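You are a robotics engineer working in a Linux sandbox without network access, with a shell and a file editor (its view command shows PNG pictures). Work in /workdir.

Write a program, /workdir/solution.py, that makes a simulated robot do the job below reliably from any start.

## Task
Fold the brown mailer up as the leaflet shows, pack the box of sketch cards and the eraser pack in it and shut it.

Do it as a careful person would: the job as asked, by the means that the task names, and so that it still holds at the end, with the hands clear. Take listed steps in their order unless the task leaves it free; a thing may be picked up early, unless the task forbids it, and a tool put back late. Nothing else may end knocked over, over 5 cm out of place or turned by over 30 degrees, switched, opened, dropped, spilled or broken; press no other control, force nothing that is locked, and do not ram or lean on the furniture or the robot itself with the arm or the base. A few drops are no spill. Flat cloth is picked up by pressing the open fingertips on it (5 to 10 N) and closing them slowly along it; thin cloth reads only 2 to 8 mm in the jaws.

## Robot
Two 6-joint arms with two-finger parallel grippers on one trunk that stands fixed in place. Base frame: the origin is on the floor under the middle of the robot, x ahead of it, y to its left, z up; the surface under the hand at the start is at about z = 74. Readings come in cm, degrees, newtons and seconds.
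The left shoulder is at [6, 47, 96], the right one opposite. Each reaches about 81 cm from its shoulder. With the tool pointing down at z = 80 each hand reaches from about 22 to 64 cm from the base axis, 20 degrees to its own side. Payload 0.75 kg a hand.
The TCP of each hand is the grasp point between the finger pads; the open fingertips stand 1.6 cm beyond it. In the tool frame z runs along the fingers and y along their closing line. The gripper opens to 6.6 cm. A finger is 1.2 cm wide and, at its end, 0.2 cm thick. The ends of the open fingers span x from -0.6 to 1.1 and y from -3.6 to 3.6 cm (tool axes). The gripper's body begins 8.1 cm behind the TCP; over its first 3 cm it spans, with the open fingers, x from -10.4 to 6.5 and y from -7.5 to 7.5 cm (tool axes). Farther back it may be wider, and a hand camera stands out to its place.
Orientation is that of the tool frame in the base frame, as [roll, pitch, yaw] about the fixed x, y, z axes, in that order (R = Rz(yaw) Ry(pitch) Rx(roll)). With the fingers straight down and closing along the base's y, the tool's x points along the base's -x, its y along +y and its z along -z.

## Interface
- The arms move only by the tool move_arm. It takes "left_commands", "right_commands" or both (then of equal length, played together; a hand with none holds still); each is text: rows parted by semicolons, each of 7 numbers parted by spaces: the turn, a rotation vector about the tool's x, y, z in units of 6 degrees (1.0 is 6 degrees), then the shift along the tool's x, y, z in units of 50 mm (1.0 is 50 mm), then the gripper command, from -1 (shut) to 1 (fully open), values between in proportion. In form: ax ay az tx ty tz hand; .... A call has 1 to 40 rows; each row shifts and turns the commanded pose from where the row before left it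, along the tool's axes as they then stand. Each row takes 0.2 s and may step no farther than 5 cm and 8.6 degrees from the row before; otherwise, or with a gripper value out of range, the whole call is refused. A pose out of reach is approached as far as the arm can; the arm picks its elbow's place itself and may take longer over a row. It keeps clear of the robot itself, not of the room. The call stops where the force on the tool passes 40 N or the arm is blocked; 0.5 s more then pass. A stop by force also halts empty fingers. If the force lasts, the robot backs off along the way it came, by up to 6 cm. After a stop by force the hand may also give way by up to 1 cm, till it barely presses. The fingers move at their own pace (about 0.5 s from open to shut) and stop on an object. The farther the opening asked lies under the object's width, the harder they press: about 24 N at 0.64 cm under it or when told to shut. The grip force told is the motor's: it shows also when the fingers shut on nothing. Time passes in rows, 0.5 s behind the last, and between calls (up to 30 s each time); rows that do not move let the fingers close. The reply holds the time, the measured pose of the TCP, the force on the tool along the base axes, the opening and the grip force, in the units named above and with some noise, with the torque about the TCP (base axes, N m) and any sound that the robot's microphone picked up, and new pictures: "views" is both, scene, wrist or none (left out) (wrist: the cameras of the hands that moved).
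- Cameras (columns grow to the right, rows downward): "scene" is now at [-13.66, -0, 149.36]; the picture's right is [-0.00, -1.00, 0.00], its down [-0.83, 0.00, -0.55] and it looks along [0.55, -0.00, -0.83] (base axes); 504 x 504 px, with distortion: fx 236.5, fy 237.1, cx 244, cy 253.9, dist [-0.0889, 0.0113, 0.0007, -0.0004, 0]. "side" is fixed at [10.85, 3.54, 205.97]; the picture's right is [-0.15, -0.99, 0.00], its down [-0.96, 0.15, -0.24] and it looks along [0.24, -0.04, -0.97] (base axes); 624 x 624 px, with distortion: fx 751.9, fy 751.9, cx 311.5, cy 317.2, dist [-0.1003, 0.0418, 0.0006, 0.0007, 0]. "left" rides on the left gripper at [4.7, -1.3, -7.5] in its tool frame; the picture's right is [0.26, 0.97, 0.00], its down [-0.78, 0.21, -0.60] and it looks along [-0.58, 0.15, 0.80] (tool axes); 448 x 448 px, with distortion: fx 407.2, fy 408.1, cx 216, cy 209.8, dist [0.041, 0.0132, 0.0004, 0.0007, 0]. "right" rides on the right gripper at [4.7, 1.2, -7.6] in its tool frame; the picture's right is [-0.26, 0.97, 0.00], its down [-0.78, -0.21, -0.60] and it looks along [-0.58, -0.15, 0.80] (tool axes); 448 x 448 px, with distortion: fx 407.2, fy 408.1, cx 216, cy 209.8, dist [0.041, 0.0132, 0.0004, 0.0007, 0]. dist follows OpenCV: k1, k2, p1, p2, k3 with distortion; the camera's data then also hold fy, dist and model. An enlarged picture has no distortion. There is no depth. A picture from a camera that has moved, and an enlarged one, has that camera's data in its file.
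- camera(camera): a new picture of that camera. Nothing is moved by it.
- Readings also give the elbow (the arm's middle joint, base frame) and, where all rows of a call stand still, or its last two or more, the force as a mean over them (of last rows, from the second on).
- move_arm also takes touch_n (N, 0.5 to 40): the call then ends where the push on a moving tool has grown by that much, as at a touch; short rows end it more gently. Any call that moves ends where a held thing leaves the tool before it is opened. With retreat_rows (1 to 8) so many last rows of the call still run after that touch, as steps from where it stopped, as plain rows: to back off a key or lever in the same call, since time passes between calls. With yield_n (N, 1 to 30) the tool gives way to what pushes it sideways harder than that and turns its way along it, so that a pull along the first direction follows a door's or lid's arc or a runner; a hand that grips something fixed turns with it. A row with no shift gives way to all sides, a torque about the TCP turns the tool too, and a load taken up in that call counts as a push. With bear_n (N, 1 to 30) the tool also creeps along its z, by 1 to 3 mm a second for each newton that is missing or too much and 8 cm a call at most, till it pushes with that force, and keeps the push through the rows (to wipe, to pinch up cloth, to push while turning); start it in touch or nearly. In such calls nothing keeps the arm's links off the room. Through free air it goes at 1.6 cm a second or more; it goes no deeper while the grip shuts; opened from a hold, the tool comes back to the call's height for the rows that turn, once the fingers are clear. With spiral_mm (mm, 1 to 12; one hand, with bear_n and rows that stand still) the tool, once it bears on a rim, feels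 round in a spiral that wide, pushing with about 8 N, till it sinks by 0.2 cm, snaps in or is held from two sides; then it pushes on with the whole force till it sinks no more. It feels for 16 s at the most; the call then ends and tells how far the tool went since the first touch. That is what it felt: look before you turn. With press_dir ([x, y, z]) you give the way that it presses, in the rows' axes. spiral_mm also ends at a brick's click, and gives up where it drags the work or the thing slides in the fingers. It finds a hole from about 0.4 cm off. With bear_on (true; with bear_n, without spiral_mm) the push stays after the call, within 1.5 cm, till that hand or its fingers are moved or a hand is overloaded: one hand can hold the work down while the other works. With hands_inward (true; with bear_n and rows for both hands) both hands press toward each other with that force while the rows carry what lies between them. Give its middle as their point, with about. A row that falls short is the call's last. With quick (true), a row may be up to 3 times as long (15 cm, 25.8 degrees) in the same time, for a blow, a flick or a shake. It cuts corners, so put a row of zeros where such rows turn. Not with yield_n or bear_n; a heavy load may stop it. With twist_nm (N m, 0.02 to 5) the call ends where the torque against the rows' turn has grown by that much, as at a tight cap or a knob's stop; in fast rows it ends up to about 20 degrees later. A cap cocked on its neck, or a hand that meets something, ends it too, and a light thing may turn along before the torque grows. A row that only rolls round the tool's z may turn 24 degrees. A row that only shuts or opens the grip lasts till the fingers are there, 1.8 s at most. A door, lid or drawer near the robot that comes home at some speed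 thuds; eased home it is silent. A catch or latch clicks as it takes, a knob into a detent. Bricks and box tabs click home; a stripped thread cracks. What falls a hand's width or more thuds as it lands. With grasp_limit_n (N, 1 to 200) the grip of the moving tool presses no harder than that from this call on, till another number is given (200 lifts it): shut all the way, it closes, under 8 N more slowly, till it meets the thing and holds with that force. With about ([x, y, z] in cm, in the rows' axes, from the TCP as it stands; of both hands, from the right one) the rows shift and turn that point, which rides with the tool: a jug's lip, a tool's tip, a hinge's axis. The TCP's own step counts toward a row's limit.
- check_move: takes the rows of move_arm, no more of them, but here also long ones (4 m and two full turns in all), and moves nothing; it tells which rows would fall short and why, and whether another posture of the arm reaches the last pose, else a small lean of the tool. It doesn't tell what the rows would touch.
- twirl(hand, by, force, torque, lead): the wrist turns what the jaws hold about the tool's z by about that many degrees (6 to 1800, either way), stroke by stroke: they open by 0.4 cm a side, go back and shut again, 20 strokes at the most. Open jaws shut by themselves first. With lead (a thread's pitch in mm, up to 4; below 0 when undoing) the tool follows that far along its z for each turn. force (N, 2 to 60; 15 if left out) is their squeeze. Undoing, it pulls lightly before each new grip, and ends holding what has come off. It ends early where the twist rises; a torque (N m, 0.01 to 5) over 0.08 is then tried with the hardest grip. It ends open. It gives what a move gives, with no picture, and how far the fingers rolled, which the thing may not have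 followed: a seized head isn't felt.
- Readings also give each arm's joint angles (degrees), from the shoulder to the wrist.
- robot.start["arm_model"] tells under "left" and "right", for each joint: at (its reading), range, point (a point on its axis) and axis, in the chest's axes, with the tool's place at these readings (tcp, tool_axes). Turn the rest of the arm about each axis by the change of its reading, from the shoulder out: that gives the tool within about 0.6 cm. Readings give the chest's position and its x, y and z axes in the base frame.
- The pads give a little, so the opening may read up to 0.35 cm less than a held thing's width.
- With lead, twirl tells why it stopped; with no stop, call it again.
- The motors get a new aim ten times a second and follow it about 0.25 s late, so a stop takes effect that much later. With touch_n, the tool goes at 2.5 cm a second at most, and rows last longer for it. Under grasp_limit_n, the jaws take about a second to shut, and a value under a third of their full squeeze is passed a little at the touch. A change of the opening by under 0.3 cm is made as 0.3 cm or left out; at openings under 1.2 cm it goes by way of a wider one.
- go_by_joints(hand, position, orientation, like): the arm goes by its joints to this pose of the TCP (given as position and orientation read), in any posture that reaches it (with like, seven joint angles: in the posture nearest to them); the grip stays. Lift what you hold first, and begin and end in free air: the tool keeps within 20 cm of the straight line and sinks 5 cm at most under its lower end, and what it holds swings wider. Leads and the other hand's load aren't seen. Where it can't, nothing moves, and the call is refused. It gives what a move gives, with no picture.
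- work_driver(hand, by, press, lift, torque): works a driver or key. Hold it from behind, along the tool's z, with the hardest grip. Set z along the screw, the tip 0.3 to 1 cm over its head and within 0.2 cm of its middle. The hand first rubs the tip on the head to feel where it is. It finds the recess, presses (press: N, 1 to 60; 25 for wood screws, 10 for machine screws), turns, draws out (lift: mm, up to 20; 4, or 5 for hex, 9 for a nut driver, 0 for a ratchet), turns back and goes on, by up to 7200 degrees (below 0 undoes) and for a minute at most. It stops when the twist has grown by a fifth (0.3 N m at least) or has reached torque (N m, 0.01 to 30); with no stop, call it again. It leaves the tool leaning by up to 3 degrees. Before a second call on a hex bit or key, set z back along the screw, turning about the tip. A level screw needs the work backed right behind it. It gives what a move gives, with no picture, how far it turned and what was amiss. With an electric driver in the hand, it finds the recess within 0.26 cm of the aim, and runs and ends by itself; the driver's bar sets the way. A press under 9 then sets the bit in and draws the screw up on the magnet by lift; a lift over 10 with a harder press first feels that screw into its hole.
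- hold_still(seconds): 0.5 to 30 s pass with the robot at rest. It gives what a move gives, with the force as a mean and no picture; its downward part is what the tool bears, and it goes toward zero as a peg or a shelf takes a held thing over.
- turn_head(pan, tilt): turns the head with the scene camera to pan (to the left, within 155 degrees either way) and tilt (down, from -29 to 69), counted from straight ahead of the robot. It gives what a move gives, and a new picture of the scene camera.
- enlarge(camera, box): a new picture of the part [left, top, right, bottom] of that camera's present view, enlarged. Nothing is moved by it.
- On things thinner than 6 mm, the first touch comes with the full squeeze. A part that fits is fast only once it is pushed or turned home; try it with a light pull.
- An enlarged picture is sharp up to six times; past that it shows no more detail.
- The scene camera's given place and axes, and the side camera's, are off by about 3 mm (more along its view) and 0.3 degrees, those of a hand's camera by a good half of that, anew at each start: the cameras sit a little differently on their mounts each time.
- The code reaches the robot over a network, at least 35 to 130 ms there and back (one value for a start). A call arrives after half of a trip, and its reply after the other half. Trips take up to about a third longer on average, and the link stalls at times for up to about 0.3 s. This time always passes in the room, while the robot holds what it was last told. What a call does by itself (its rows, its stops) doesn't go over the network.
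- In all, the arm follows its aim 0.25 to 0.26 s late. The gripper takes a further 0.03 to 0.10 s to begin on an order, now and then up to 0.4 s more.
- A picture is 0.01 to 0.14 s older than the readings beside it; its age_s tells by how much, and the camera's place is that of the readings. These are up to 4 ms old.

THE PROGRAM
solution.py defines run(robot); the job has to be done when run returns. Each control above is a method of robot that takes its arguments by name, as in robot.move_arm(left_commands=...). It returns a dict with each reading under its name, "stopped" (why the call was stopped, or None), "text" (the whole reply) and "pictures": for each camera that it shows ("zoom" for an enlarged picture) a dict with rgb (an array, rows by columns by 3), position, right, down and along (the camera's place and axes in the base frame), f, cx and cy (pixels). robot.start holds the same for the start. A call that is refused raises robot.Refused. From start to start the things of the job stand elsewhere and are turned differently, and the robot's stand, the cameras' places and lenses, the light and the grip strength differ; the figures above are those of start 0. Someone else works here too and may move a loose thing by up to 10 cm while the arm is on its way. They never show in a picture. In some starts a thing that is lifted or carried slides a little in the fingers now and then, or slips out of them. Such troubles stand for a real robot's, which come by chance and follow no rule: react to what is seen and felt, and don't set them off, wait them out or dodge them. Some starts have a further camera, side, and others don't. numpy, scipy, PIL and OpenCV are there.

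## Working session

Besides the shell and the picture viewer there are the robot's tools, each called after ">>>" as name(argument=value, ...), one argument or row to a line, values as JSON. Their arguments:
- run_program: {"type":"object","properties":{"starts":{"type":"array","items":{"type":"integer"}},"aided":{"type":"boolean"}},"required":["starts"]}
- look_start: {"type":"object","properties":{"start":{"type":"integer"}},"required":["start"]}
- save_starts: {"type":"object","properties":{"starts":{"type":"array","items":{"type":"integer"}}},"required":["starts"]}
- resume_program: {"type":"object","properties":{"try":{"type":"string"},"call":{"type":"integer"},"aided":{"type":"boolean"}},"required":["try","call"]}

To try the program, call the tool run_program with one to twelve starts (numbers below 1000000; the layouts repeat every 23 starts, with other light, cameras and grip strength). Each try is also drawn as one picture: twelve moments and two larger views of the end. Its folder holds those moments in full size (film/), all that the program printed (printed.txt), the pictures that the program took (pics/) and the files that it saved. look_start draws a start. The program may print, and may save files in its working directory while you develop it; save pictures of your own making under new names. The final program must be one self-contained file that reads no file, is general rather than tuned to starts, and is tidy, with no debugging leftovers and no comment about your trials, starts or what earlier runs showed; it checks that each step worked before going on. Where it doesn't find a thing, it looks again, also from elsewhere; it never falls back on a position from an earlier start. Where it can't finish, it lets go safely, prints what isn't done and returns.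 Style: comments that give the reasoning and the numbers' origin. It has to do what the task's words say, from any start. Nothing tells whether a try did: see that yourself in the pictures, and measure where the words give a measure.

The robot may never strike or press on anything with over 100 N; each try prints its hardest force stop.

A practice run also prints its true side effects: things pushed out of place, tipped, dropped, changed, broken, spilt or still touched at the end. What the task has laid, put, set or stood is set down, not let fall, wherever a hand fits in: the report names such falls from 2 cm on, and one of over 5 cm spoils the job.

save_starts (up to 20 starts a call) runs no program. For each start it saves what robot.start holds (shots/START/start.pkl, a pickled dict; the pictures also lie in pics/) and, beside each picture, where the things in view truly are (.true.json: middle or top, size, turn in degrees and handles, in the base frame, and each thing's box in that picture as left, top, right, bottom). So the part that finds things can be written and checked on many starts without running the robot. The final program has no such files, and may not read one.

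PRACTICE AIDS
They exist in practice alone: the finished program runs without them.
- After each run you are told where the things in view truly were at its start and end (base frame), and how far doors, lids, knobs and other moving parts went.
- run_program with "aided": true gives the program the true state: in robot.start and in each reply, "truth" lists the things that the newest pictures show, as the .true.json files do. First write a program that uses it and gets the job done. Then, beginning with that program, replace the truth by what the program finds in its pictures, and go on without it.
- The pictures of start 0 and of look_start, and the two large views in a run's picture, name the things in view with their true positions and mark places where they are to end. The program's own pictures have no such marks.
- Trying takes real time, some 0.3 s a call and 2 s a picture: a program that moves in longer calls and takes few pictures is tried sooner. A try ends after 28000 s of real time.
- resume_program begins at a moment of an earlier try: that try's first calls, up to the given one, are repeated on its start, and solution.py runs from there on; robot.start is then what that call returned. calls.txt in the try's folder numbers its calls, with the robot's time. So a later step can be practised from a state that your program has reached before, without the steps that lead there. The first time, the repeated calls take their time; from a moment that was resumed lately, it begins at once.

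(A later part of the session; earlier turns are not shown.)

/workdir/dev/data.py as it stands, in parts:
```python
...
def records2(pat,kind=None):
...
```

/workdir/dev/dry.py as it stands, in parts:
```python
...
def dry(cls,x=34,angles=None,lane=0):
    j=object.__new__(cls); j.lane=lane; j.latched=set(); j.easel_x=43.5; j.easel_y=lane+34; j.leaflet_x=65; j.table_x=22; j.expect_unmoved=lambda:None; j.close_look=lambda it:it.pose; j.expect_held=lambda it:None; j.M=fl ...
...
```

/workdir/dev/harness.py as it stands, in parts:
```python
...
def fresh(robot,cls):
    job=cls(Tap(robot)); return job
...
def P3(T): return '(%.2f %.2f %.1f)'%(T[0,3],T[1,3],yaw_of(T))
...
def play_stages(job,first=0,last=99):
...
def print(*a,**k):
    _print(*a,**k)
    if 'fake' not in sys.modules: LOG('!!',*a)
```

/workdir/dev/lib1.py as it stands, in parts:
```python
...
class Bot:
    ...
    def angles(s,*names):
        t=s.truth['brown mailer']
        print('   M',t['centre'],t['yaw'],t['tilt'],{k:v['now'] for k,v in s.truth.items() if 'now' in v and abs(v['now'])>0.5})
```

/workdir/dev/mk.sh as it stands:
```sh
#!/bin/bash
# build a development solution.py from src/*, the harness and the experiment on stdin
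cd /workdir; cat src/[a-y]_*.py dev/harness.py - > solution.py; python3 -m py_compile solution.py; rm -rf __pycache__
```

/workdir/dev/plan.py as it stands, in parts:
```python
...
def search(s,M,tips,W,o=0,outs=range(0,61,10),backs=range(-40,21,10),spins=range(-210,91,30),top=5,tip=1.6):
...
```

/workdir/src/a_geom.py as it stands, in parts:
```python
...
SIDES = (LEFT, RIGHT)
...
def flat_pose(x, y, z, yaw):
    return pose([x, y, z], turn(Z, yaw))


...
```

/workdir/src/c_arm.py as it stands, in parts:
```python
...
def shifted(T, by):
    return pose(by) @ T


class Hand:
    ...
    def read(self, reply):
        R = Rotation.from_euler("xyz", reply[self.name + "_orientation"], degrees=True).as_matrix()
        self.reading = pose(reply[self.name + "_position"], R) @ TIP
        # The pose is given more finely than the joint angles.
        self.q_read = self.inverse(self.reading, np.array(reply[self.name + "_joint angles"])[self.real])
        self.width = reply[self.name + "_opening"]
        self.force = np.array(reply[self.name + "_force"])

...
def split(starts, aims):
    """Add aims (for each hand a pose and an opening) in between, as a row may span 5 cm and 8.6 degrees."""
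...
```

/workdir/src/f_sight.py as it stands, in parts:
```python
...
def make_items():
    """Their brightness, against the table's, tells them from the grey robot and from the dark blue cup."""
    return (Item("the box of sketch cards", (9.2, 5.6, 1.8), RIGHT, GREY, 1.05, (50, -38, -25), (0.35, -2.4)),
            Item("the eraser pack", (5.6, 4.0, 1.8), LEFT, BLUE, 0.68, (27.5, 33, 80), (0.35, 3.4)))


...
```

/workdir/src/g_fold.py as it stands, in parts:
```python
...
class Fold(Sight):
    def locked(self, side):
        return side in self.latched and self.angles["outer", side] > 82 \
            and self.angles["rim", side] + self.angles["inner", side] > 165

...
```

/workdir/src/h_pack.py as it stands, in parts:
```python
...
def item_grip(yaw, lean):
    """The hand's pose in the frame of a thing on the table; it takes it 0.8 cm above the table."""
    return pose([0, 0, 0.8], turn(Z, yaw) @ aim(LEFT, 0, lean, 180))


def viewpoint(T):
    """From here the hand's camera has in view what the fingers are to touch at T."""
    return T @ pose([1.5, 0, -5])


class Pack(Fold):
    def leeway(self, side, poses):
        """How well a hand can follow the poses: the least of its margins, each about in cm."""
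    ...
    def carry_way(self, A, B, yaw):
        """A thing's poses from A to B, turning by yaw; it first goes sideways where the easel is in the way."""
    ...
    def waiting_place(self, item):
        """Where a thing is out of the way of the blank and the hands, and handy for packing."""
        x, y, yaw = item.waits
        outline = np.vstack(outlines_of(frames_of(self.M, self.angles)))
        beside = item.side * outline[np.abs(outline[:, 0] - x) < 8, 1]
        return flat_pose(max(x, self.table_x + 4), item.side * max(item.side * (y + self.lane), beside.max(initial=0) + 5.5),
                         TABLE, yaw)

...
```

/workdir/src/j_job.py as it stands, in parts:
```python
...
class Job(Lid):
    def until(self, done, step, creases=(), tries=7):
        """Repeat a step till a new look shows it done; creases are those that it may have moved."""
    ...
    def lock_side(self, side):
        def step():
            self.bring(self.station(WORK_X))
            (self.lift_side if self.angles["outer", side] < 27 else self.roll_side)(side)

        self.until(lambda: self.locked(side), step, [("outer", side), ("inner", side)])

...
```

```bash
cd /workdir && python3 - <<'EOF'
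def sub(f,a,b,n=1):
    p='src/'+f; s=open(p).read(); assert s.count(a)==n,(f,a,s.count(a)); open(p,'w').write(s.replace(a,b))
sub('g_fold.py','''        return side in self.latched and self.angles["outer", side] > 82 \\
            and self.angles["rim", side] + self.angles["inner", side] > 165
''','''        return side in self.latched and self.angles["outer", side] > 80
''')
sub('j_job.py','''        self.until(lambda: self.locked(side), step, [("outer", side), ("inner", side)])''','''        self.until(lambda: self.locked(side) and self.angles["rim", side] + self.angles["inner", side] > 165,
                   step, [("outer", side), ("inner", side)])''')
EOF
cat > dev/sub.py <<'EOF'
def sub(f,a,b,n=1):
    p='/workdir/src/'+f; s=open(p).read(); assert s.count(a)==n,(f,a,s.count(a)); open(p,'w').write(s.replace(a,b))
EOF
cat > dev/brief.sh <<'EOF'
#!/bin/bash
# brief.sh NNN : troubles, and looks that are far off the truth or fit badly
cd /workdir; python3 - "$1" <<'PY'
import sys,glob,re
for d in sorted(glob.glob('runs/%s_*'%sys.argv[1])):
    L=open(d+'/log.txt').read().split('\n'); out=[]; st=''; looks=0
    for k,l in enumerate(L):
        if l.startswith('===='): st=l.split()[-1]; looks=0
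        if l.startswith('M '): print('==',d[5:],l)
        if l.startswith(('!!','UNMOVED')): print('  s'+st,l[:150],'<',L[k-1].strip()[:110] if 'done' not in l else '')
        if l.startswith('LOOK'):
            looks+=1
            m=re.search(r'err \((\S+) (\S+) (\S+)\)',l); mis=eval(re.search(r'misfit (\[.*?\])',l).group(1))
            far=[x for x in re.findall(r'(\w+)=(-?\d+)/(-?\d+)',l) if abs(int(x[1])-int(x[2]))>12 and not(st=='11' and x[0][:2] in('Wg','In','FE','BE') and looks>2)]
            if m and (max(abs(float(m.group(1))),abs(float(m.group(2))))>.45 or abs(float(m.group(3)))>1.5) or len(mis)!=1 or mis[0]>10 or far or looks>{'3':4,'4':3,'5':1,'6':1,'7':2,'8':2,'9':1,'10':1,'11':3}.get(st,2): print('  s'+st,l[:170])
PY
EOF
chmod +x dev/brief.sh; dev/brief.sh 057 | cut -c1-200 | grep -v "has been moved" | head -30
dev/mk.sh <<'EOF'
class J(Logged,Job): pass
def run(robot): play_stages(fresh(robot,J))
EOF
```

```text
== 057_start0 M (31.69 -3.29 -17.1) easel 43.6 28.6 leaflet 64.4 table 22.4
  s11 !! all done, t=874 < 
== 057_start1 M (39.52 -13.74 1.7) easel 43.6 24.6 leaflet 67.2 table 22.4
  s3 !! standing the back wall up: a hand has no hold of the board < #83 raise_wall:1257<stand_wall | r 9.0 -10.9 2.2 lag -0.3 0.5 0.4 F -3 -1 -3 o0.64
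  s3 LOOK #135 t347 (35.53 -5.54 -1.2) err (-0.02 -0.05 -0.3) tilt 0 misfit [1.0] back=92 BEl=-18 BEr=-16
  s4 !! standing the front wall up: a move was cut short: stopped in row 8 (right hand): the force on the tool passed its limit at 44 N (the readings are f < #156 raise_wall:1257<stand_wall | r -7.2 -
  s4 LOOK #202 t557 (39.11 -5.54 0.2) err (-0.04 -0.10 0.2) tilt 0 misfit [0.6] front=92 FEl=-18 FEr=-16
  s5 LOOK #231 t642 (39.58 -5.07 -0.7) err (-0.10 -0.08 -0.0) tilt 0 misfit [0.6] FEl=92 BEl=92
  s11 !! all done, t=1075 < 
== 057_start2 M (35.37 1.21 -7.3) easel 43.2 39.0 leaflet 63.6 table 22.0
  s3 !! standing the back wall up: a hand has no hold of the board < #73 raise_wall:1257<stand_wall | r 9.0 -10.9 2.2 lag -0.3 0.5 0.5 F -4 -4 0 o0.71
  s11 !! all done, t=947 < 
== 057_start4 M (35.86 -5.28 -30.2) easel 48.0 24.2 leaflet 69.2 table 23.6
  s2 LOOK #69 t132 (35.86 -5.28 -30.2) err (0.00 0.01 0.0) tilt 0 misfit [0.5] 
  s2 LOOK #80 t153 (35.86 -5.28 -30.2) err (0.00 0.01 0.0) tilt 0 misfit [0.4] 
  s2 LOOK #91 t174 (35.86 -5.28 -30.2) err (0.00 0.01 0.0) tilt 0 misfit [0.4] 
  s2 LOOK #102 t195 (35.86 -5.28 -30.2) err (0.00 0.01 0.0) tilt 0 misfit [0.4] 
  s2 LOOK #113 t215 (35.86 -5.28 -30.2) err (0.00 0.01 0.0) tilt 0 misfit [0.5] 
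  s2 !! NOT DONE: setting the eraser pack aside < FIND the eraser pack (63.24 12.39 114.0) in M (14.76 29.04 144.2)  true (63.51 12.58 114.5) tilt 0
== 057_start5 M (37.23 9.03 -19.0) easel 42.8 39.0 leaflet 66.8 table 22.0
  s5 !! folding the left ears in: the left hand did not get where it was meant to < #159 sweep:1331<fold_ear | l 8.5 13.0 3.3 lag -3.8 -3.7 -1.1 F -3 24 18 o4.32
  s5 LOOK #177 t495 (39.75 0.00 -2.0) err (-0.09 0.05 0.0) tilt 0 misfit [0.7] 
  s5 LOOK #188 t529 (39.79 0.10 -1.9) err (-0.09 0.04 0.1) tilt 0 misfit [0.9] FEl=92 BEl=94
  s11 LOOK #328 t917 (47.50 -1.43 0.2) err (-0.21 0.02 -0.1) tilt 0 misfit [0.1] lid=27 tuck=64/45 Wgl=80 Wgr=80
  s11 !! all done, t=982 < 
== 057_start7 M (31.64 4.02 3.5) easel 37.6 39.0 leaflet 61.2 table 21.6
  s11 !! all done, t=884 < 
```

>>> run_program(
  starts=[3,4,6,8,9,10,11],
  aided=true,
)

```text
start 3: the program ran to its end; ended at 913 s after 324 calls; force stops 0; side effects: none; picture: runs/058_start3/film.png
truly, at the start (base frame, cm): brown mailer middle [33.2, -1.1, 74.1], turned -122.0 degrees; box of sketch cards middle [35.2, -29.3, 74.9], turned -79.0 degrees; brown mailer inside top [33.5, -1.3, 74.3], turned -122.0 degrees; eraser pack middle [54.3, 23.3, 74.9], turned -133.0 degrees; brown mailer right back ear middle [34.3, -15.4, 74.1], turned to 0.0 degrees (shut 90.0, open 0.0); brown mailer right lid wing middle [42.4, -18.7, 74.1], turned to 0.0 degrees (shut 90.0, open 0.0); brown mailer right wall top middle [25.3, -13.9, 74.1], turned to 0.0 degrees (shut 90.0, open 0.0); brown mailer right inner wall middle [23.8, -16.4, 74.1], turned to 0.0 degrees (shut 90.0, open 0.0); brown mailer right outer wall middle [26.9, -11.3, 74.1], turned to -0.0 degrees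 (shut 90.0, open 0.0); brown mailer front wall middle [26.0, 3.4, 74.1], turned to 0.0 degrees (shut 90.0, open 0.0); brown mailer left front ear middle [32.1, 13.2, 74.1], turned to -0.0 degrees (shut 90.0, open 0.0); brown mailer lid middle [47.6, -10.0, 74.1], turned to -0.0 degrees (shut 90.0, open 0.0); brown mailer back wall middle [40.5, -5.6, 74.1], turned to -0.0 degrees (shut 90.0, open 0.0); brown mailer left outer wall middle [39.5, 9.1, 74.1], turned to -0.0 degrees (shut 90.0, open 0.0); brown mailer left wall top middle [41.1, 11.6, 74.1], turned to 0.0 degrees (shut 90.0, open 0.0); brown mailer tuck flap middle [54.5, -14.2, 74.1], turned to -0.0 degrees (shut 90.0, open 0.0)
truly, at the end (base frame, cm): brown mailer middle [48.1, -1.9, 74.1], turned -91.0 degrees; box of sketch cards middle [47.6, -4.5, 75.2], turned 0.0 degrees; brown mailer inside top [48.5, -1.9, 74.3], turned -91.0 degrees; eraser pack middle [48.2, 1.8, 75.2], turned 179.0 degrees; board clip middle [45.8, 39.5, 77.9], turned -90.0 degrees; stump cup middle [34.0, 46.0, 77.0], turned -80.0 degrees; drawing board middle [53.0, 43.5, 82.2], turned -90.0 degrees; brown mailer right wall top middle [48.0, -10.9, 79.5], turned to 80.4 degrees (shut 90.0, open 0.0); brown mailer right front ear middle [44.7, -10.9, 76.7], turned to 89.5 degrees (shut 90.0, open 0.0); board clip middle [45.8, 47.5, 77.9], turned -90.0 degrees; brown mailer left wall top middle [48.2, 7.1, 79.5], turned to 80.9 degrees (shut 90.0, open 0.0); brown mailer right outer wall middle [48.0, -11.3, 76.8], turned to 89.5 degrees (shut 90.0, open 0.0); brown mailer right lid wing middle [48.1, -10.2, 77.3], turned to 88.8 degrees (shut 90.0, open 0.0); brown mailer right inner wall middle [48.0, -10.6, 77.0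], turned to 98.7 degrees (shut 90.0, open 0.0); brown mailer left front ear middle [44.9, 7.1, 76.7], turned to 89.5 degrees (shut 90.0, open 0.0); board holder middle [49.0, 43.5, 76.0], turned -90.0 degrees
truly, parts that move: brown mailer right back ear turns from 90 (shut) to 0 (open) degrees: 0 at the start, -47.3 to 172 on the way, 89.5 at the end; brown mailer right lid wing turns from 90 (shut) to 0 (open) degrees: 0 at the start, -2.5 to 88.8 on the way, 88.8 at the end; brown mailer right wall top turns from 90 (shut) to 0 (open) degrees: 0 at the start, 0 to 98.7 on the way, 80.4 at the end; brown mailer right inner wall turns from 90 (shut) to 0 (open) degrees: 0 at the start, 0 to 111.4 on the way, 98.7 at the end; brown mailer right outer wall turns from 90 (shut) to 0 (open) degrees: -0 at the start, -0 to 90.5 on the way, 89.5 at the end; brown mailer front wall turns from 90 (shut) to 0 (open) degrees: 0 at the start, 0 to 153.7 on the way, 89.4 at the end; brown mailer left front ear turns from 90 (shut) to 0 (open) degrees: -0 at the start, -46 to 172 on the way, 89.5 at the end; brown mailer lid turns from 90 (shut) to 0 (open) degrees: -0 at the start, -0.8 to 91.5 on the way, 91.5 at the end
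all done, t=913

start 4: the program ran to its end; ended at 918 s after 388 calls; force stops 0; side effects: none; picture: runs/058_start4/film.png
truly, at the start (base frame, cm): brown mailer middle [35.9, -5.5, 74.1], turned -121.0 degrees; box of sketch cards middle [50.4, -34.3, 74.9], turned 160.0 degrees; brown mailer inside top [36.2, -5.7, 74.3], turned -121.0 degrees; eraser pack middle [63.7, 12.1, 74.9], turned 114.0 degrees; brown mailer right lid wing middle [45.4, -23.0, 74.1], turned to 0.0 degrees (shut 90.0, open 0.0); brown mailer right back ear middle [37.2, -19.8, 74.1], turned to 0.0 degrees (shut 90.0, open 0.0); brown mailer tuck flap middle [57.4, -18.3, 74.1], turned to -0.0 degrees (shut 90.0, open 0.0); brown mailer lid middle [50.5, -14.2, 74.1], turned to -0.0 degrees (shut 90.0, open 0.0); brown mailer right inner wall middle [26.7, -20.9, 74.1], turned to 0.0 degrees (shut 90.0, open 0.0); brown mailer front wall middle [28.6, -1.2, 74.1], turned to 0.0 degrees (shut 90.0, open 0.0); brown mailer right wall top middle [28.2, -18.4, 74.1], turned to 0.0 degrees (shut 90.0, open 0.0); brown mailer left front ear middle [34.6, 8.7, 74.1], turned to -0.0 degrees (shut 90.0, open 0.0); brown mailer right outer wall middle [29.8, -15.8, 74.1], turned to -0.0 degrees (shut 90.0, open 0.0); brown mailer back wall middle [43.3, -9.9, 74.1], turned to -0.0 degrees (shut 90.0, open 0.0); brown mailer left outer wall middle [42.0, 4.8, 74.1], turned to -0.0 degrees (shut 90.0, open 0.0); brown mailer left wall top middle [43.5, 7.4, 74.1], turned to 0.0 degrees (shut 90.0, open 0.0)
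truly, at the end (base frame, cm): brown mailer middle [39.5, -5.6, 74.1], turned -92.0 degrees; box of sketch cards middle [39.4, -8.2, 75.2], turned 178.0 degrees; brown mailer inside top [39.9, -5.6, 74.3], turned -92.0 degrees; eraser pack middle [28.1, 27.5, 74.9], turned -146.0 degrees; brown mailer right lid wing middle [45.1, -15.9, 85.3], turned to 0.0 degrees (shut 90.0, open 0.0); brown mailer tuck flap middle [45.5, -5.8, 93.2], turned to 0.0 degrees (shut 90.0, open 0.0); brown mailer right wall top middle [39.2, -14.6, 79.5], turned to 80.0 degrees (shut 90.0, open 0.0); stump cup middle [39.0, 36.0, 77.0], turned -80.0 degrees; brown mailer right front ear middle [35.9, -14.5, 76.7], turned to 89.5 degrees (shut 90.0, open 0.0); brown mailer right outer wall middle [39.2, -14.9, 76.8], turned to 89.6 degrees (shut 90.0, open 0.0); brown mailer right inner wall middle [39.2, -14.2, 77.0], turned to 99.1 degrees (shut 90.0, open 0.0); brown mailer left lid wing middle [45.9, 4.3, 85.3], turned to 0.0 degrees (shut 90.0, open 0.0); board clip middle [50.8, 29.5, 77.9], turned -90.0 degrees; brown mailer lid middle [45.5, -5.8, 85.2], turned to 0.2 degrees (shut 90.0, open 0.0); brown mailer right back ear middle [42.5, -14.7, 76.7], turned to 89.8 degrees (shut 90.0, open 0.0); board clip middle [50.8, 37.5, 77.9], turned -90.0 degrees
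truly, parts that move: brown mailer right lid wing turns from 90 (shut) to 0 (open) degrees: 0 at the start, 0 to 0 on the way, 0 at the end; brown mailer right back ear turns from 90 (shut) to 0 (open) degrees: 0 at the start, -47.4 to 172 on the way, 89.8 at the end; brown mailer tuck flap turns from 90 (shut) to 0 (open) degrees: -0 at the start, -0 to -0 on the way, 0 at the end; brown mailer lid turns from 90 (shut) to 0 (open) degrees: -0 at the start, -0.5 to 1.2 on the way, 0.2 at the end; brown mailer right inner wall turns from 90 (shut) to 0 (open) degrees: 0 at the start, 0 to 109.6 on the way, 99.1 at the end; brown mailer front wall turns from 90 (shut) to 0 (open) degrees: 0 at the start, 0 to 153.6 on the way, 90.2 at the end; brown mailer right wall top turns from 90 (shut) to 0 (open) degrees: 0 at the start, 0 to 98.7 on the way, 80 at the end; brown mailer left front ear turns from 90 (shut) to 0 (open) degrees: -0 at the start, -46.1 to 172 on the way, 89.5 at the end
NOT DONE: a step did not work in 7 tries

start 6: the program ran to its end; ended at 929 s after 326 calls; force stops 0; side effects: none; picture: runs/058_start6/film.png
truly, at the start (base frame, cm): brown mailer middle [33.8, -2.0, 74.1], turned -107.0 degrees; box of sketch cards middle [48.8, -25.0, 74.9], turned -50.0 degrees; brown mailer inside top [34.2, -2.1, 74.3], turned -107.0 degrees; eraser pack middle [29.8, 25.6, 74.9], turned 105.0 degrees; brown mailer left outer wall middle [37.3, 9.5, 74.1], turned to -0.0 degrees (shut 90.0, open 0.0); brown mailer left front ear middle [29.1, 11.5, 74.1], turned to -0.0 degrees (shut 90.0, open 0.0); brown mailer left wall top middle [38.1, 12.4, 74.1], turned to 0.0 degrees (shut 90.0, open 0.0); brown mailer left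 inner wall middle [39.0, 15.2, 74.1], turned to 0.0 degrees (shut 90.0, open 0.0); brown mailer right outer wall middle [30.4, -13.5, 74.1], turned to -0.0 degrees (shut 90.0, open 0.0); brown mailer right wall top middle [29.5, -16.3, 74.1], turned to 0.0 degrees (shut 90.0, open 0.0); brown mailer right inner wall middle [28.7, -19.2, 74.1], turned to 0.0 degrees (shut 90.0, open 0.0); brown mailer right back ear middle [38.6, -15.5, 74.1], turned to 0.0 degrees (shut 90.0, open 0.0); brown mailer left back ear middle [45.2, 6.7, 74.1], turned to 0.0 degrees (shut 90.0, open 0.0); brown mailer front wall middle [25.7, 0.5, 74.1], turned to 0.0 degrees (shut 90.0, open 0.0); brown mailer right front ear middle [22.4, -10.7, 74.1], turned to -0.0 degrees (shut 90.0, open 0.0); brown mailer back wall middle [42.0, -4.4, 74.1], turned to -0.0 degrees (shut 90.0, open 0.0)
truly, at the end (base frame, cm): brown mailer middle [47.7, -1.3, 74.1], turned -92.0 degrees; box of sketch cards middle [47.0, -3.9, 75.2], turned -1.0 degrees; brown mailer inside top [48.1, -1.3, 74.3], turned -92.0 degrees; eraser pack middle [47.5, 2.3, 75.2], turned -2.0 degrees; board clip middle [45.8, 39.5, 77.9], turned -90.0 degrees; stump cup middle [34.0, 46.0, 77.0], turned -80.0 degrees; drawing board middle [53.0, 43.5, 82.2], turned -90.0 degrees; brown mailer right wall top middle [47.4, -10.3, 79.5], turned to 87.7 degrees (shut 90.0, open 0.0); board clip middle [45.8, 47.5, 77.9], turned -90.0 degrees; brown mailer right front ear middle [44.1, -10.2, 76.7], turned to 89.5 degrees (shut 90.0, open 0.0); brown mailer left wall top middle [47.9, 7.7, 79.5], turned to 87.3 degrees (shut 90.0, open 0.0); brown mailer right outer wall middle [47.4, -10.7, 76.8], turned to 89.5 degrees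 (shut 90.0, open 0.0); brown mailer right lid wing middle [47.4, -9.6, 77.3], turned to 88.8 degrees (shut 90.0, open 0.0); brown mailer right inner wall middle [47.4, -10.0, 76.9], turned to 91.5 degrees (shut 90.0, open 0.0); brown mailer left front ear middle [44.6, 7.8, 76.7], turned to 89.5 degrees (shut 90.0, open 0.0); board holder middle [49.0, 43.5, 76.0], turned -90.0 degrees
truly, parts that move: brown mailer left outer wall turns from 90 (shut) to 0 (open) degrees: -0 at the start, -0 to 90.9 on the way, 89.5 at the end; brown mailer left front ear turns from 90 (shut) to 0 (open) degrees: -0 at the start, -46.4 to 172 on the way, 89.5 at the end; brown mailer left wall top turns from 90 (shut) to 0 (open) degrees: 0 at the start, 0 to 98.6 on the way, 87.3 at the end; brown mailer left inner wall turns from 90 (shut) to 0 (open) degrees: 0 at the start, 0 to 111.5 on the way, 92 at the end; brown mailer right outer wall turns from 90 (shut) to 0 (open) degrees: -0 at the start, -0 to 90.6 on the way, 89.5 at the end; brown mailer right wall top turns from 90 (shut) to 0 (open) degrees: 0 at the start, 0 to 98.9 on the way, 87.7 at the end; brown mailer right inner wall turns from 90 (shut) to 0 (open) degrees: 0 at the start, 0 to 105.5 on the way, 91.5 at the end; brown mailer right back ear turns from 90 (shut) to 0 (open) degrees: 0 at the start, -47.7 to 172 on the way, 89.5 at the end
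all done, t=929

start 8: the program ran to its end; ended at 896 s after 329 calls; force stops 0; side effects: none; picture: runs/058_start8/film.png
truly, at the start (base frame, cm): brown mailer middle [34.0, 1.2, 74.1], turned -102.0 degrees; box of sketch cards middle [45.2, -25.2, 74.9], turned 77.0 degrees; brown mailer inside top [34.4, 1.2, 74.3], turned -102.0 degrees; eraser pack middle [51.1, 20.3, 74.9], turned -157.0 degrees; brown mailer right back ear middle [39.9, -11.9, 74.1], turned to 0.0 degrees (shut 90.0, open 0.0); brown mailer right inner wall middle [30.3, -16.3, 74.1], turned to 0.0 degrees (shut 90.0, open 0.0); brown mailer right wall top middle [30.9, -13.4, 74.1], turned to 0.0 degrees (shut 90.0, open 0.0); brown mailer right outer wall middle [31.5, -10.5, 74.1], turned to -0.0 degrees (shut 90.0, open 0.0); brown mailer right lid wing middle [48.6, -12.2, 74.1], turned to 0.0 degrees (shut 90.0, open 0.0); brown mailer left outer wall middle [36.5, 13.0, 74.1], turned to -0.0 degrees (shut 90.0, open 0.0); brown mailer left front ear middle [28.2, 14.3, 74.1], turned to -0.0 degrees (shut 90.0, open 0.0); brown mailer left wall top middle [37.2, 15.9, 74.1], turned to 0.0 degrees (shut 90.0, open 0.0); brown mailer left inner wall middle [37.8, 18.8, 74.1], turned to 0.0 degrees (shut 90.0, open 0.0); brown mailer right front ear middle [23.4, -8.3, 74.1], turned to -0.0 degrees (shut 90.0, open 0.0); brown mailer back wall middle [42.4, -0.6, 74.1], turned to -0.0 degrees (shut 90.0, open 0.0); brown mailer left back ear middle [44.7, 10.8, 74.1], turned to 0.0 degrees (shut 90.0, open 0.0)
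truly, at the end (base frame, cm): brown mailer middle [48.0, -1.7, 74.1], turned -90.0 degrees; box of sketch cards middle [47.6, -4.6, 75.2], turned -179.0 degrees; brown mailer inside top [48.4, -1.7, 74.3], turned -90.0 degrees; eraser pack middle [47.6, 2.0, 75.2], turned -180.0 degrees; board clip middle [45.8, 39.5, 77.9], turned -90.0 degrees; stump cup middle [34.0, 46.0, 77.0], turned -80.0 degrees; drawing board middle [53.0, 43.5, 82.2], turned -90.0 degrees; brown mailer right wall top middle [47.9, -10.8, 79.5], turned to 87.5 degrees (shut 90.0, open 0.0); brown mailer right front ear middle [44.6, -10.7, 76.7], turned to 89.5 degrees (shut 90.0, open 0.0); board clip middle [45.8, 47.5, 77.9], turned -90.0 degrees; brown mailer left wall top middle [48.0, 7.3, 79.5], turned to 87.6 degrees (shut 90.0, open 0.0); brown mailer right outer wall middle [47.9, -11.1, 76.8], turned to 89.5 degrees (shut 90.0, open 0.0); brown mailer right lid wing middle [48.0, -10.0, 77.3], turned to 88.8 degrees (shut 90.0, open 0.0); brown mailer right inner wall middle [47.9, -10.4, 76.9], turned to 91.7 degrees (shut 90.0, open 0.0); brown mailer left front ear middle [44.6, 7.3, 76.7], turned to 89.5 degrees (shut 90.0, open 0.0); board holder middle [49.0, 43.5, 76.0], turned -90.0 degrees
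truly, parts that move: brown mailer right back ear turns from 90 (shut) to 0 (open) degrees: 0 at the start, -46.4 to 172 on the way, 89.5 at the end; brown mailer right inner wall turns from 90 (shut) to 0 (open) degrees: 0 at the start, 0 to 110.3 on the way, 91.7 at the end; brown mailer right wall top turns from 90 (shut) to 0 (open) degrees: 0 at the start, 0 to 99.4 on the way, 87.5 at the end; brown mailer right outer wall turns from 90 (shut) to 0 (open) degrees: -0 at the start, -0 to 90.5 on the way, 89.5 at the end; brown mailer right lid wing turns from 90 (shut) to 0 (open) degrees: 0 at the start, 0 to 88.8 on the way, 88.8 at the end; brown mailer left outer wall turns from 90 (shut) to 0 (open) degrees: -0 at the start, -0.1 to 90.5 on the way, 89.5 at the end; brown mailer left front ear turns from 90 (shut) to 0 (open) degrees: -0 at the start, -45.3 to 172 on the way, 89.5 at the end; brown mailer left wall top turns from 90 (shut) to 0 (open) degrees: 0 at the start, 0 to 99 on the way, 87.6 at the end
Looking again, as a move was cut short: stopped in row 6 (right hand): the held thing left the tool; the commanded pose is now the measured one.
all done, t=896

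start 9: the program ran to its end; ended at 867 s after 316 calls; force stops 0; side effects: none; picture: runs/058_start9/film.png
truly, at the start (base frame, cm): brown mailer middle [31.5, -7.1, 74.1], turned -78.0 degrees; box of sketch cards middle [50.6, -29.5, 74.9], turned 93.0 degrees; brown mailer inside top [31.9, -7.0, 74.3], turned -78.0 degrees; eraser pack middle [54.0, 19.8, 74.9], turned -167.0 degrees; easel base middle [40.5, 65.0, 75.0], turned -90.0 degrees; pencil ledge middle [26.5, 63.0, 75.1], turned -90.0 degrees; easel side middle [47.5, 85.5, 82.1], turned -90.0 degrees; cross rail middle [37.5, 89.5, 76.2], turned -90.0 degrees; cross rail middle [32.5, 89.5, 76.2], turned -90.0 degrees; brown mailer right wall top middle [34.6, -21.7, 74.1], turned to 0.0 degrees (shut 90.0, open 0.0); brown mailer right outer wall middle [34.0, -18.8, 74.1], turned to -0.0 degrees (shut 90.0, open 0.0); brown mailer right inner wall middle [35.2, -24.6, 74.1], turned to 0.0 degrees (shut 90.0, open 0.0); brown mailer right back ear middle [42.1, -16.7, 74.1], turned to 0.0 degrees (shut 90.0, open 0.0); slotted rack middle [42.5, 89.5, 74.9], turned -90.0 degrees; board clip middle [45.8, 42.5, 77.9], turned -90.0 degrees; brown mailer right front ear middle [25.7, -20.1, 74.1], turned to -0.0 degrees (shut 90.0, open 0.0)
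truly, at the end (base frame, cm): brown mailer middle [48.5, -1.3, 74.1], turned -90.0 degrees; box of sketch cards middle [48.2, -4.1, 75.2], turned -179.0 degrees; brown mailer inside top [48.9, -1.3, 74.3], turned -90.0 degrees; eraser pack middle [47.9, 2.4, 75.2], turned 179.0 degrees; board clip middle [45.8, 34.5, 77.9], turned -90.0 degrees; stump cup middle [34.0, 41.0, 77.0], turned -80.0 degrees; drawing board middle [53.0, 38.5, 82.2], turned -90.0 degrees; board clip middle [45.8, 42.5, 77.9], turned -90.0 degrees; brown mailer right wall top middle [48.5, -10.3, 79.5], turned to 87.5 degrees (shut 90.0, open 0.0); brown mailer right front ear middle [45.1, -10.3, 76.7], turned to 89.5 degrees (shut 90.0, open 0.0); board holder middle [49.0, 38.5, 76.0], turned -90.0 degrees; brown mailer left wall top middle [48.5, 7.7, 79.5], turned to 87.9 degrees (shut 90.0, open 0.0); brown mailer right outer wall middle [48.5, -10.7, 76.8], turned to 89.5 degrees (shut 90.0, open 0.0); brown mailer right lid wing middle [48.4, -9.6, 77.4], turned to 88.7 degrees (shut 90.0, open 0.0); brown mailer right inner wall middle [48.5, -10.0, 76.9], turned to 91.7 degrees (shut 90.0, open 0.0); brown mailer left front ear middle [45.1, 7.7, 76.7], turned to 89.5 degrees (shut 90.0, open 0.0)
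truly, parts that move: brown mailer right wall top turns from 90 (shut) to 0 (open) degrees: 0 at the start, 0 to 99.4 on the way, 87.5 at the end; brown mailer right outer wall turns from 90 (shut) to 0 (open) degrees: -0 at the start, -0 to 90.5 on the way, 89.5 at the end; brown mailer right inner wall turns from 90 (shut) to 0 (open) degrees: 0 at the start, 0 to 111.6 on the way, 91.7 at the end; brown mailer right back ear turns from 90 (shut) to 0 (open) degrees: 0 at the start, -47.6 to 172 on the way, 89.5 at the end; brown mailer right front ear turns from 90 (shut) to 0 (open) degrees: -0 at the start, -46.3 to 172 on the way, 89.5 at the end; brown mailer right lid wing turns from 90 (shut) to 0 (open) degrees: 0 at the start, 0 to 88.7 on the way, 88.7 at the end; brown mailer left inner wall turns from 90 (shut) to 0 (open) degrees: 0 at the start, 0 to 111.6 on the way, 91.7 at the end; brown mailer left wall top turns from 90 (shut) to 0 (open) degrees: 0 at the start, 0 to 98.8 on the way, 87.9 at the end
all done, t=867

start 10: the program ran to its end; ended at 950 s after 340 calls; force stops 1, the hardest at 40 N; side effects: none; picture: runs/058_start10/film.png
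truly, at the start (base frame, cm): brown mailer middle [31.1, 2.7, 74.1], turned -88.0 degrees; box of sketch cards middle [44.0, -31.3, 74.9], turned -50.0 degrees; brown mailer inside top [31.5, 2.7, 74.3], turned -88.0 degrees; eraser pack middle [53.5, 23.2, 74.9], turned 83.0 degrees; brown mailer right back ear middle [39.9, -8.6, 74.1], turned to 0.0 degrees (shut 90.0, open 0.0); brown mailer right inner wall middle [31.6, -15.2, 74.1], turned to 0.0 degrees (shut 90.0, open 0.0); brown mailer right wall top middle [31.6, -12.2, 74.1], turned to 0.0 degrees (shut 90.0, open 0.0); brown mailer right outer wall middle [31.5, -9.3, 74.1], turned to -0.0 degrees (shut 90.0, open 0.0); brown mailer right lid wing middle [48.5, -6.9, 74.1], turned to 0.0 degrees (shut 90.0, open 0.0); brown mailer right front ear middle [23.0, -9.1, 74.1], turned to -0.0 degrees (shut 90.0, open 0.0); brown mailer back wall middle [39.7, 3.0, 74.1], turned to -0.0 degrees (shut 90.0, open 0.0); brown mailer lid middle [48.1, 3.2, 74.1], turned to -0.0 degrees (shut 90.0, open 0.0); brown mailer left outer wall middle [30.8, 14.7, 74.1], turned to -0.0 degrees (shut 90.0, open 0.0); brown mailer left wall top middle [30.7, 17.7, 74.1], turned to 0.0 degrees (shut 90.0, open 0.0); brown mailer left inner wall middle [30.7, 20.6, 74.1], turned to 0.0 degrees (shut 90.0, open 0.0); brown mailer left back ear middle [39.2, 14.5, 74.1], turned to 0.0 degrees (shut 90.0, open 0.0)
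truly, at the end (base frame, cm): brown mailer middle [48.3, -1.6, 74.1], turned -90.0 degrees; box of sketch cards middle [47.8, -4.4, 75.2], turned 1.0 degrees; brown mailer inside top [48.7, -1.6, 74.3], turned -90.0 degrees; eraser pack middle [48.3, 2.1, 75.2], turned 0.0 degrees; board clip middle [45.8, 44.5, 77.9], turned -90.0 degrees; brown mailer right wall top middle [48.3, -10.6, 79.5], turned to 87.7 degrees (shut 90.0, open 0.0); brown mailer right front ear middle [45.0, -10.6, 76.7], turned to 89.5 degrees (shut 90.0, open 0.0); brown mailer left wall top middle [48.2, 7.5, 79.5], turned to 88.0 degrees (shut 90.0, open 0.0); stump cup middle [34.0, 51.0, 77.0], turned -80.0 degrees; brown mailer right outer wall middle [48.3, -10.9, 76.8], turned to 89.5 degrees (shut 90.0, open 0.0); brown mailer right lid wing middle [48.3, -9.8, 77.3], turned to 88.8 degrees (shut 90.0, open 0.0); drawing board middle [53.0, 48.5, 82.2], turned -90.0 degrees; brown mailer right inner wall middle [48.3, -10.2, 76.9], turned to 91.6 degrees (shut 90.0, open 0.0); brown mailer left front ear middle [44.9, 7.4, 76.7], turned to 89.5 degrees (shut 90.0, open 0.0); brown mailer left outer wall middle [48.2, 7.8, 76.8], turned to 89.5 degrees (shut 90.0, open 0.0); brown mailer left lid wing middle [48.2, 6.7, 77.3], turned to 88.4 degrees (shut 90.0, open 0.0)
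truly, parts that move: brown mailer right back ear turns from 90 (shut) to 0 (open) degrees: 0 at the start, -47.7 to 172 on the way, 89.5 at the end; brown mailer right inner wall turns from 90 (shut) to 0 (open) degrees: 0 at the start, 0 to 111.3 on the way, 91.6 at the end; brown mailer right wall top turns from 90 (shut) to 0 (open) degrees: 0 at the start, 0 to 99.2 on the way, 87.7 at the end; brown mailer right outer wall turns from 90 (shut) to 0 (open) degrees: -0 at the start, -0 to 90.6 on the way, 89.5 at the end; brown mailer right lid wing turns from 90 (shut) to 0 (open) degrees: 0 at the start, 0 to 88.8 on the way, 88.8 at the end; brown mailer right front ear turns from 90 (shut) to 0 (open) degrees: -0 at the start, -46.4 to 172 on the way, 89.5 at the end; brown mailer back wall turns from 90 (shut) to 0 (open) degrees: -0 at the start, -0 to 153.7 on the way, 90.9 at the end; brown mailer lid turns from 90 (shut) to 0 (open) degrees: -0 at the start, -0.8 to 91.5 on the way, 91.5 at the end
Looking again, as a move was cut short: stopped in row 9 (right hand): the force on the tool passed its limit at 40 N (the readings are from after the stop); the commanded pose is now the measured one.
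all done, t=950

start 11: the program ran to its end; ended at 875 s after 314 calls; force stops 0; side effects: none; picture: runs/058_start11/film.png
truly, at the start (base frame, cm): brown mailer middle [36.6, -5.9, 74.1], turned -82.0 degrees; box of sketch cards middle [54.8, -19.6, 74.9], turned 155.0 degrees; brown mailer inside top [37.0, -5.8, 74.3], turned -82.0 degrees; eraser pack middle [55.1, 31.8, 74.9], turned -24.0 degrees; brown mailer left inner wall middle [33.9, 11.8, 74.1], turned to 0.0 degrees (shut 90.0, open 0.0); brown mailer left wall top middle [34.4, 8.9, 74.1], turned to 0.0 degrees (shut 90.0, open 0.0); brown mailer left outer wall middle [34.8, 6.0, 74.1], turned to -0.0 degrees (shut 90.0, open 0.0); brown mailer right front ear middle [29.9, -18.6, 74.1], turned to -0.0 degrees (shut 90.0, open 0.0); brown mailer left front ear middle [26.5, 4.3, 74.1], turned to -0.0 degrees (shut 90.0, open 0.0); brown mailer right outer wall middle [38.3, -17.7, 74.1], turned to -0.0 degrees (shut 90.0, open 0.0); brown mailer left back ear middle [43.2, 6.8, 74.1], turned to 0.0 degrees (shut 90.0, open 0.0); brown mailer right wall top middle [38.8, -20.7, 74.1], turned to 0.0 degrees (shut 90.0, open 0.0); brown mailer front wall middle [28.1, -7.1, 74.1], turned to 0.0 degrees (shut 90.0, open 0.0); brown mailer right inner wall middle [39.2, -23.6, 74.1], turned to 0.0 degrees (shut 90.0, open 0.0); brown mailer right back ear middle [46.6, -16.1, 74.1], turned to 0.0 degrees (shut 90.0, open 0.0); brown mailer back wall middle [45.0, -4.6, 74.1], turned to -0.0 degrees (shut 90.0, open 0.0)
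truly, at the end (base frame, cm): brown mailer middle [46.7, -1.4, 74.1], turned -93.0 degrees; box of sketch cards middle [45.9, -4.1, 75.2], turned 178.0 degrees; brown mailer inside top [47.1, -1.4, 74.3], turned -93.0 degrees; eraser pack middle [46.2, 2.1, 75.2], turned -4.0 degrees; brown mailer right wall top middle [46.3, -10.4, 79.5], turned to 80.0 degrees (shut 90.0, open 0.0); board clip middle [45.8, 44.5, 77.9], turned -90.0 degrees; brown mailer right front ear middle [42.9, -10.2, 76.7], turned to 89.5 degrees (shut 90.0, open 0.0); brown mailer right outer wall middle [46.3, -10.7, 76.8], turned to 89.6 degrees (shut 90.0, open 0.0); brown mailer right lid wing middle [46.3, -9.6, 77.3], turned to 88.8 degrees (shut 90.0, open 0.0); brown mailer right inner wall middle [46.3, -10.0, 77.0], turned to 99.1 degrees (shut 90.0, open 0.0); brown mailer left wall top middle [47.1, 7.7, 79.5], turned to 79.9 degrees (shut 90.0, open 0.0); stump cup middle [34.0, 51.0, 77.0], turned -80.0 degrees; brown mailer left front ear middle [43.7, 7.8, 76.7], turned to 89.5 degrees (shut 90.0, open 0.0); drawing board middle [53.0, 48.5, 82.2], turned -90.0 degrees; brown mailer right back ear middle [49.5, -10.5, 76.6], turned to 89.5 degrees (shut 90.0, open 0.0); brown mailer left outer wall middle [47.1, 8.0, 76.8], turned to 89.6 degrees (shut 90.0, open 0.0)
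truly, parts that move: brown mailer left inner wall turns from 90 (shut) to 0 (open) degrees: 0 at the start, 0 to 110.9 on the way, 99.4 at the end; brown mailer left wall top turns from 90 (shut) to 0 (open) degrees: 0 at the start, 0 to 98.8 on the way, 79.9 at the end; brown mailer left outer wall turns from 90 (shut) to 0 (open) degrees: -0 at the start, -0 to 90.8 on the way, 89.6 at the end; brown mailer right front ear turns from 90 (shut) to 0 (open) degrees: -0 at the start, -45.8 to 172 on the way, 89.5 at the end; brown mailer left front ear turns from 90 (shut) to 0 (open) degrees: -0 at the start, -46.3 to 172 on the way, 89.5 at the end; brown mailer right outer wall turns from 90 (shut) to 0 (open) degrees: -0 at the start, -0 to 90.5 on the way, 89.6 at the end; brown mailer left back ear turns from 90 (shut) to 0 (open) degrees: 0 at the start, -47.5 to 172 on the way, 89.5 at the end; brown mailer right wall top turns from 90 (shut) to 0 (open) degrees: 0 at the start, 0 to 99.3 on the way, 80 at the end
all done, t=874
```

```bash
cd /workdir && dev/brief.sh 058 | cut -c1-260; cat > /tmp/c4.py <<'EOF'
exec(open('/workdir/dev/vt.py').read())
for run in sorted(glob.glob('/workdir/runs/05[78]*')):
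    o=[]
    for d in records2(run.split('/')[-1]):
        t=d['truth']; 
        if d['kind'] in('look','unmoved') and t.get(('rim',1),{}).get('now',0)>50:
            x=tuple(round(t[('rim',s)]['now']) for s in SIDES)
            if not o or o[-1][1]!=x: o.append((d['n'],x))
    print(run[-11:],o,[l.strip()[:60] for l in open(run+'/log.txt') if 'click' in l.lower()])
EOF
python3 /tmp/c4.py
```

```text
== 058_start10 M (31.16 2.76 1.5) easel 43.6 39.0 leaflet 65.2 table 22.4
  s4 !! Looking again, as a move was cut short: stopped in row 9 (right hand): the force on the tool passed its limit at 40 N (the readings are from after  < #115 raise_wall:1256<stand_wall | r -7.2 -14.0 1.7 lag 0.0 0.0 0.0 F 1 1 0 o3.62
  s4 LOOK #161 t447 (39.25 0.00 -0.8) err (-0.15 -0.02 -0.0) tilt 0 misfit [0.1] front=92 FEl=-19 FEr=-17
  s11 !! all done, t=950 < 
== 058_start11 M (37.04 -6.03 8.1) easel 44.0 38.6 leaflet 66.4 table 22.8
  s11 !! all done, t=874 < 
== 058_start3 M (32.98 -0.87 -31.3) easel 42.8 34.2 leaflet 67.6 table 21.6
  s11 !! all done, t=913 < 
== 058_start4 M (35.81 -5.30 -30.2) easel 48.0 24.2 leaflet 69.2 table 23.6
  s3 LOOK #116 t263 (36.92 -5.31 -6.0) err (0.07 0.06 0.1) tilt 0 misfit [0.3] 
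  s3 LOOK #123 t276 (36.30 -5.31 -3.7) err (0.00 0.07 -0.3) tilt 0 misfit [0.4] 
  s3 LOOK #134 t320 (35.36 -5.57 0.0) err (-0.05 0.06 -0.2) tilt 0 misfit [0.3] back=91 BEl=-19 BEr=-18
  s10 LOOK #321 t822 (39.29 -5.32 -1.7) err (-0.12 0.04 -0.3) tilt 0 misfit [0.0] BEr=102/90
  s10 LOOK #334 t841 (39.29 -5.32 -1.7) err (-0.12 0.04 -0.3) tilt 0 misfit [0.0] BEr=101/90
  s10 LOOK #347 t860 (39.29 -5.32 -1.7) err (-0.12 0.04 -0.3) tilt 0 misfit [0.0] BEr=101/90
  s10 LOOK #360 t879 (39.29 -5.32 -1.7) err (-0.12 0.04 -0.3) tilt 0 misfit [0.0] BEr=101/90
  s10 LOOK #373 t899 (39.29 -5.32 -1.7) err (-0.12 0.04 -0.3) tilt 0 misfit [0.0] BEr=101/90
  s10 LOOK #386 t918 (39.29 -5.32 -1.7) err (-0.12 0.04 -0.3) tilt 0 misfit [0.0] BEr=101/90
  s10 !! NOT DONE: a step did not work in 7 tries < FIND the eraser pack (27.78 27.48 34.8) in M (-12.48 32.44 36.5)  true (27.69 27.63 -145.5) tilt 0
== 058_start6 M (34.08 -2.12 -16.7) easel 43.6 33.8 leaflet 64.4 table 22.8
  s11 !! all done, t=929 < 
== 058_start8 M (34.14 1.30 -11.8) easel 43.2 34.2 leaflet 64.0 table 22.4
  s1 !! Looking again, as a move was cut short: stopped in row 6 (right hand): the held thing left the tool; the commanded pose is now the measured one. < #30 set_aside:1571<clear_away | r 19.6 -28.8 1.9 lag 0.0 0.0 0.0 F 0 1 -1 o1.13
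  s11 !! all done, t=896 < 
== 058_start9 M (31.25 -7.05 11.6) easel 43.2 29.0 leaflet 64.8 table 22.4
  s11 !! all done, t=867 < 
/057_start0 [(211, (80, 0)), (224, (80, 1)), (241, (80, 80)), (318, (88, 88))] ['>> heard: click, click', '>> heard: click, click']
/057_start1 [(280, (80, 0)), (293, (80, 1)), (310, (80, 80)), (325, (80, 81)), (388, (88, 87))] ['>> heard: click, click', '>> heard: click, click']
/057_start2 [(228, (80, 0)), (241, (80, 1)), (258, (80, 80)), (335, (88, 87))] ['>> heard: click, click', '>> heard: click, click']
/057_start4 [] []
/057_start5 [(237, (80, 0)), (250, (80, 1)), (267, (80, 80)), (344, (88, 88))] ['>> heard: click, click', '>> heard: click, click']
/057_start7 [(205, (80, 0)), (218, (80, 1)), (235, (80, 80)), (312, (87, 87))] ['>> heard: click, click', '>> heard: click, click']
058_start10 [(232, (80, 0)), (245, (80, 1)), (262, (80, 80)), (340, (88, 88))] ['>> heard: click, click', '>> heard: click, click']
058_start11 [(207, (80, 0)), (220, (80, 1)), (237, (80, 80))] ['>> heard: click, click', '>> heard: click, click']
/058_start3 [(217, (80, 1)), (247, (80, 80)), (324, (81, 80))] ['>> heard: click, click', '>> heard: click, click']
/058_start4 [(248, (80, 1)), (278, (80, 80))] ['>> heard: click, click', '>> heard: click, click']
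/058_start6 [(219, (80, 1)), (249, (80, 81)), (326, (87, 88))] ['>> heard: click, click', '>> heard: click, click']
/058_start8 [(222, (80, 0)), (235, (80, 1)), (252, (80, 80)), (329, (88, 88))] ['>> heard: click, click', '>> heard: click, click']
/058_start9 [(208, (80, 0)), (221, (80, 1)), (238, (80, 80)), (316, (88, 88))] ['>> heard: click, click', '>> heard: click, click']
```

```bash
cd /workdir && grep -E "^(FIND|CLOSE|====)|slide|pick:|put:" runs/058_start4/log.txt | sed -n 8,40p | cut -c1-130; cat > /tmp/d3.py <<'EOF'
j=dry(Job,39.3,{'back':90,'front':90,**{(n,s):90 for s in SIDES for n in('outer','rim','inner','front ear','back ear')}},-5.5)
j.easel_x,j.easel_y,j.leaflet_x,j.table_x=48,24.2,69.2,23.6
it=make_items()[1]; it.pose=flat_pose(27.78,27.48,74,34.8); B=j.waiting_place(it); print(P3(B))
for yaw in range(0,360,90):
    for lean in (0,-15,15,-30,30):
        Gr=item_grip(yaw,lean); A=it.pose
        src=j.leeway(1,[shifted(viewpoint(A@Gr),5*Z),viewpoint(A@Gr),A@Gr])
        print(yaw,lean,'src %.1f'%src,[round(j.leeway(1,[W@Gr for W in j.carry_way(A,B,t)]),1) for t in(45,-135,225)])
EOF
dev/dry.py < /tmp/d3.py
```

```text
  #31 put:1528<set_aside | r 31.5 -25.8 0.8 lag 0.0 -0.1 -0.0 F 0 1 8 o5.55
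  #32 put:1530<set_aside | r 31.4 -25.8 0.8 lag 0.1 -0.1 0.0 F -0 0 2 o6.60
FIND the box of sketch cards (49.66 -43.49 154.2) in M (31.18 -26.09 -175.6)  true (49.87 -43.66 154.5) tilt 0
==== stage 2
FIND the eraser pack (63.20 12.38 114.0) in M (14.80 29.02 144.2)  true (63.44 12.57 114.5) tilt 0
  #39 come:870<slide | l 10.2 27.4 4.0 lag 0.6 -0.1 0.7 F -4 1 2 o0.00
CLOSE (0.10 -0.10 0.0)
  #42 slide:1550<set_aside | l 14.9 28.8 2.0 lag -0.1 0.2 -0.2 F -9 0 10 o0.00
  #43 slide:1551<set_aside | l 8.5 26.8 2.0 lag -0.2 -0.3 -0.2 F 7 0 3 o0.00
FIND the eraser pack (56.73 13.82 113.7) in M (8.43 27.03 144.0)  true (56.92 13.91 114.5) tilt 0
CLOSE (-0.03 -0.12 1.2)
  #52 pick:1510<set_aside | l 8.6 27.2 2.7 lag -0.1 -0.1 -0.1 F -7 2 2 o6.60
  #53 pick:1512<set_aside | l 8.7 27.1 0.8 lag -0.2 -0.1 -0.0 F -6 2 2 o6.60
  #54 pick:1515<set_aside | l 8.8 27.1 0.9 lag -0.3 -0.1 -0.1 F -8 3 3 o5.49
  #56 put:1528<set_aside | l -23.2 24.0 1.0 lag -0.4 0.1 -0.2 F -4 1 7 o5.49
  #57 put:1530<set_aside | l -23.2 24.1 0.8 lag -0.5 0.1 -0.0 F -3 1 2 o6.60
FIND the eraser pack (27.90 27.12 35.4) in M (-23.17 23.98 65.7)  true (27.90 27.23 -144.5) tilt 0
==== stage 3
==== stage 4
==== stage 5
==== stage 6
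==== stage 7
==== stage 8
==== stage 9
FIND the box of sketch cards (49.66 -43.49 154.2) in M (11.57 -37.82 155.9)  true (49.87 -43.66 154.5) tilt 0
CLOSE (-0.42 0.00 0.0)
  #284 pick:1510<pack | r 11.7 -38.2 2.5 lag 0.2 0.2 0.1 F -1 -0 2 o6.57
  #285 pick:1512<pack | r 11.9 -37.7 0.7 lag 0.3 -0.0 0.1 F -4 -2 1 o6.57
  #286 pick:1515<pack | r 12.0 -37.7 0.7 lag 0.2 -0.1 0.1 F -3 -1 2 o5.55
  #290 put:1528<pack | r 0.3 -2.5 1.0 lag 0.0 0.1 0.0 F -1 -1 12 o5.55
  #291 put:1530<pack | r 0.2 -2.5 0.7 lag 0.2 0.1 0.3 F 1 2 2 o6.23
FIND the box of sketch cards (39.20 -7.91 178.8) in M (-0.01 -2.60 -179.5)  true (39.33 -7.96 178.5) tilt 0
==== stage 10
(27.60 27.50 80.0)
0 0 src -0.4 [np.float64(0.8), np.float64(-15.9), np.float64(0.8)]
0 -15 src 0.2 [np.float64(1.1), np.float64(-26.4), np.float64(0.0)]
0 15 src -1.1 [np.float64(0.1), np.float64(-10.5), np.float64(0.1)]
0 -30 src -2.2 [np.float64(-1.0), np.float64(-29.6), np.float64(-1.1)]
0 30 src -2.0 [np.float64(-0.9), np.float64(-7.9), np.float64(-40.3)]
90 0 src 0.3 [np.float64(0.8), np.float64(0.8), np.float64(-9.3)]
90 -15 src 1.5 [np.float64(0.2), np.float64(0.0), np.float64(-20.0)]
90 15 src -0.7 [np.float64(0.1), np.float64(0.1), np.float64(-6.3)]
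90 -30 src 2.7 [np.float64(0.4), np.float64(-1.1), np.float64(-19.7)]
90 30 src -1.6 [np.float64(-20.1), np.float64(-0.9), np.float64(-49.4)]
180 0 src -0.4 [np.float64(0.8), np.float64(0.8), np.float64(-31.8)]
180 -15 src -1.2 [np.float64(0.0), np.float64(0.0), np.float64(-37.1)]
180 15 src 0.1 [np.float64(1.2), np.float64(0.1), np.float64(-21.5)]
180 -30 src -2.1 [np.float64(-1.1), np.float64(-1.1), np.float64(-40.3)]
180 30 src 0.3 [np.float64(0.3), np.float64(-29.7), np.float64(-11.3)]
270 0 src 0.1 [np.float64(-9.3), np.float64(0.8), np.float64(-54.1)]
270 -15 src -1.0 [np.float64(-20.0), np.float64(0.0), np.float64(-51.2)]
270 15 src 0.8 [np.float64(-6.3), np.float64(0.1), np.float64(-64.3)]
270 -30 src -1.8 [np.float64(-19.7), np.float64(-1.1), np.float64(-49.4)]
270 30 src 0.4 [np.float64(-5.1), np.float64(-0.9), np.float64(-20.1)]
```

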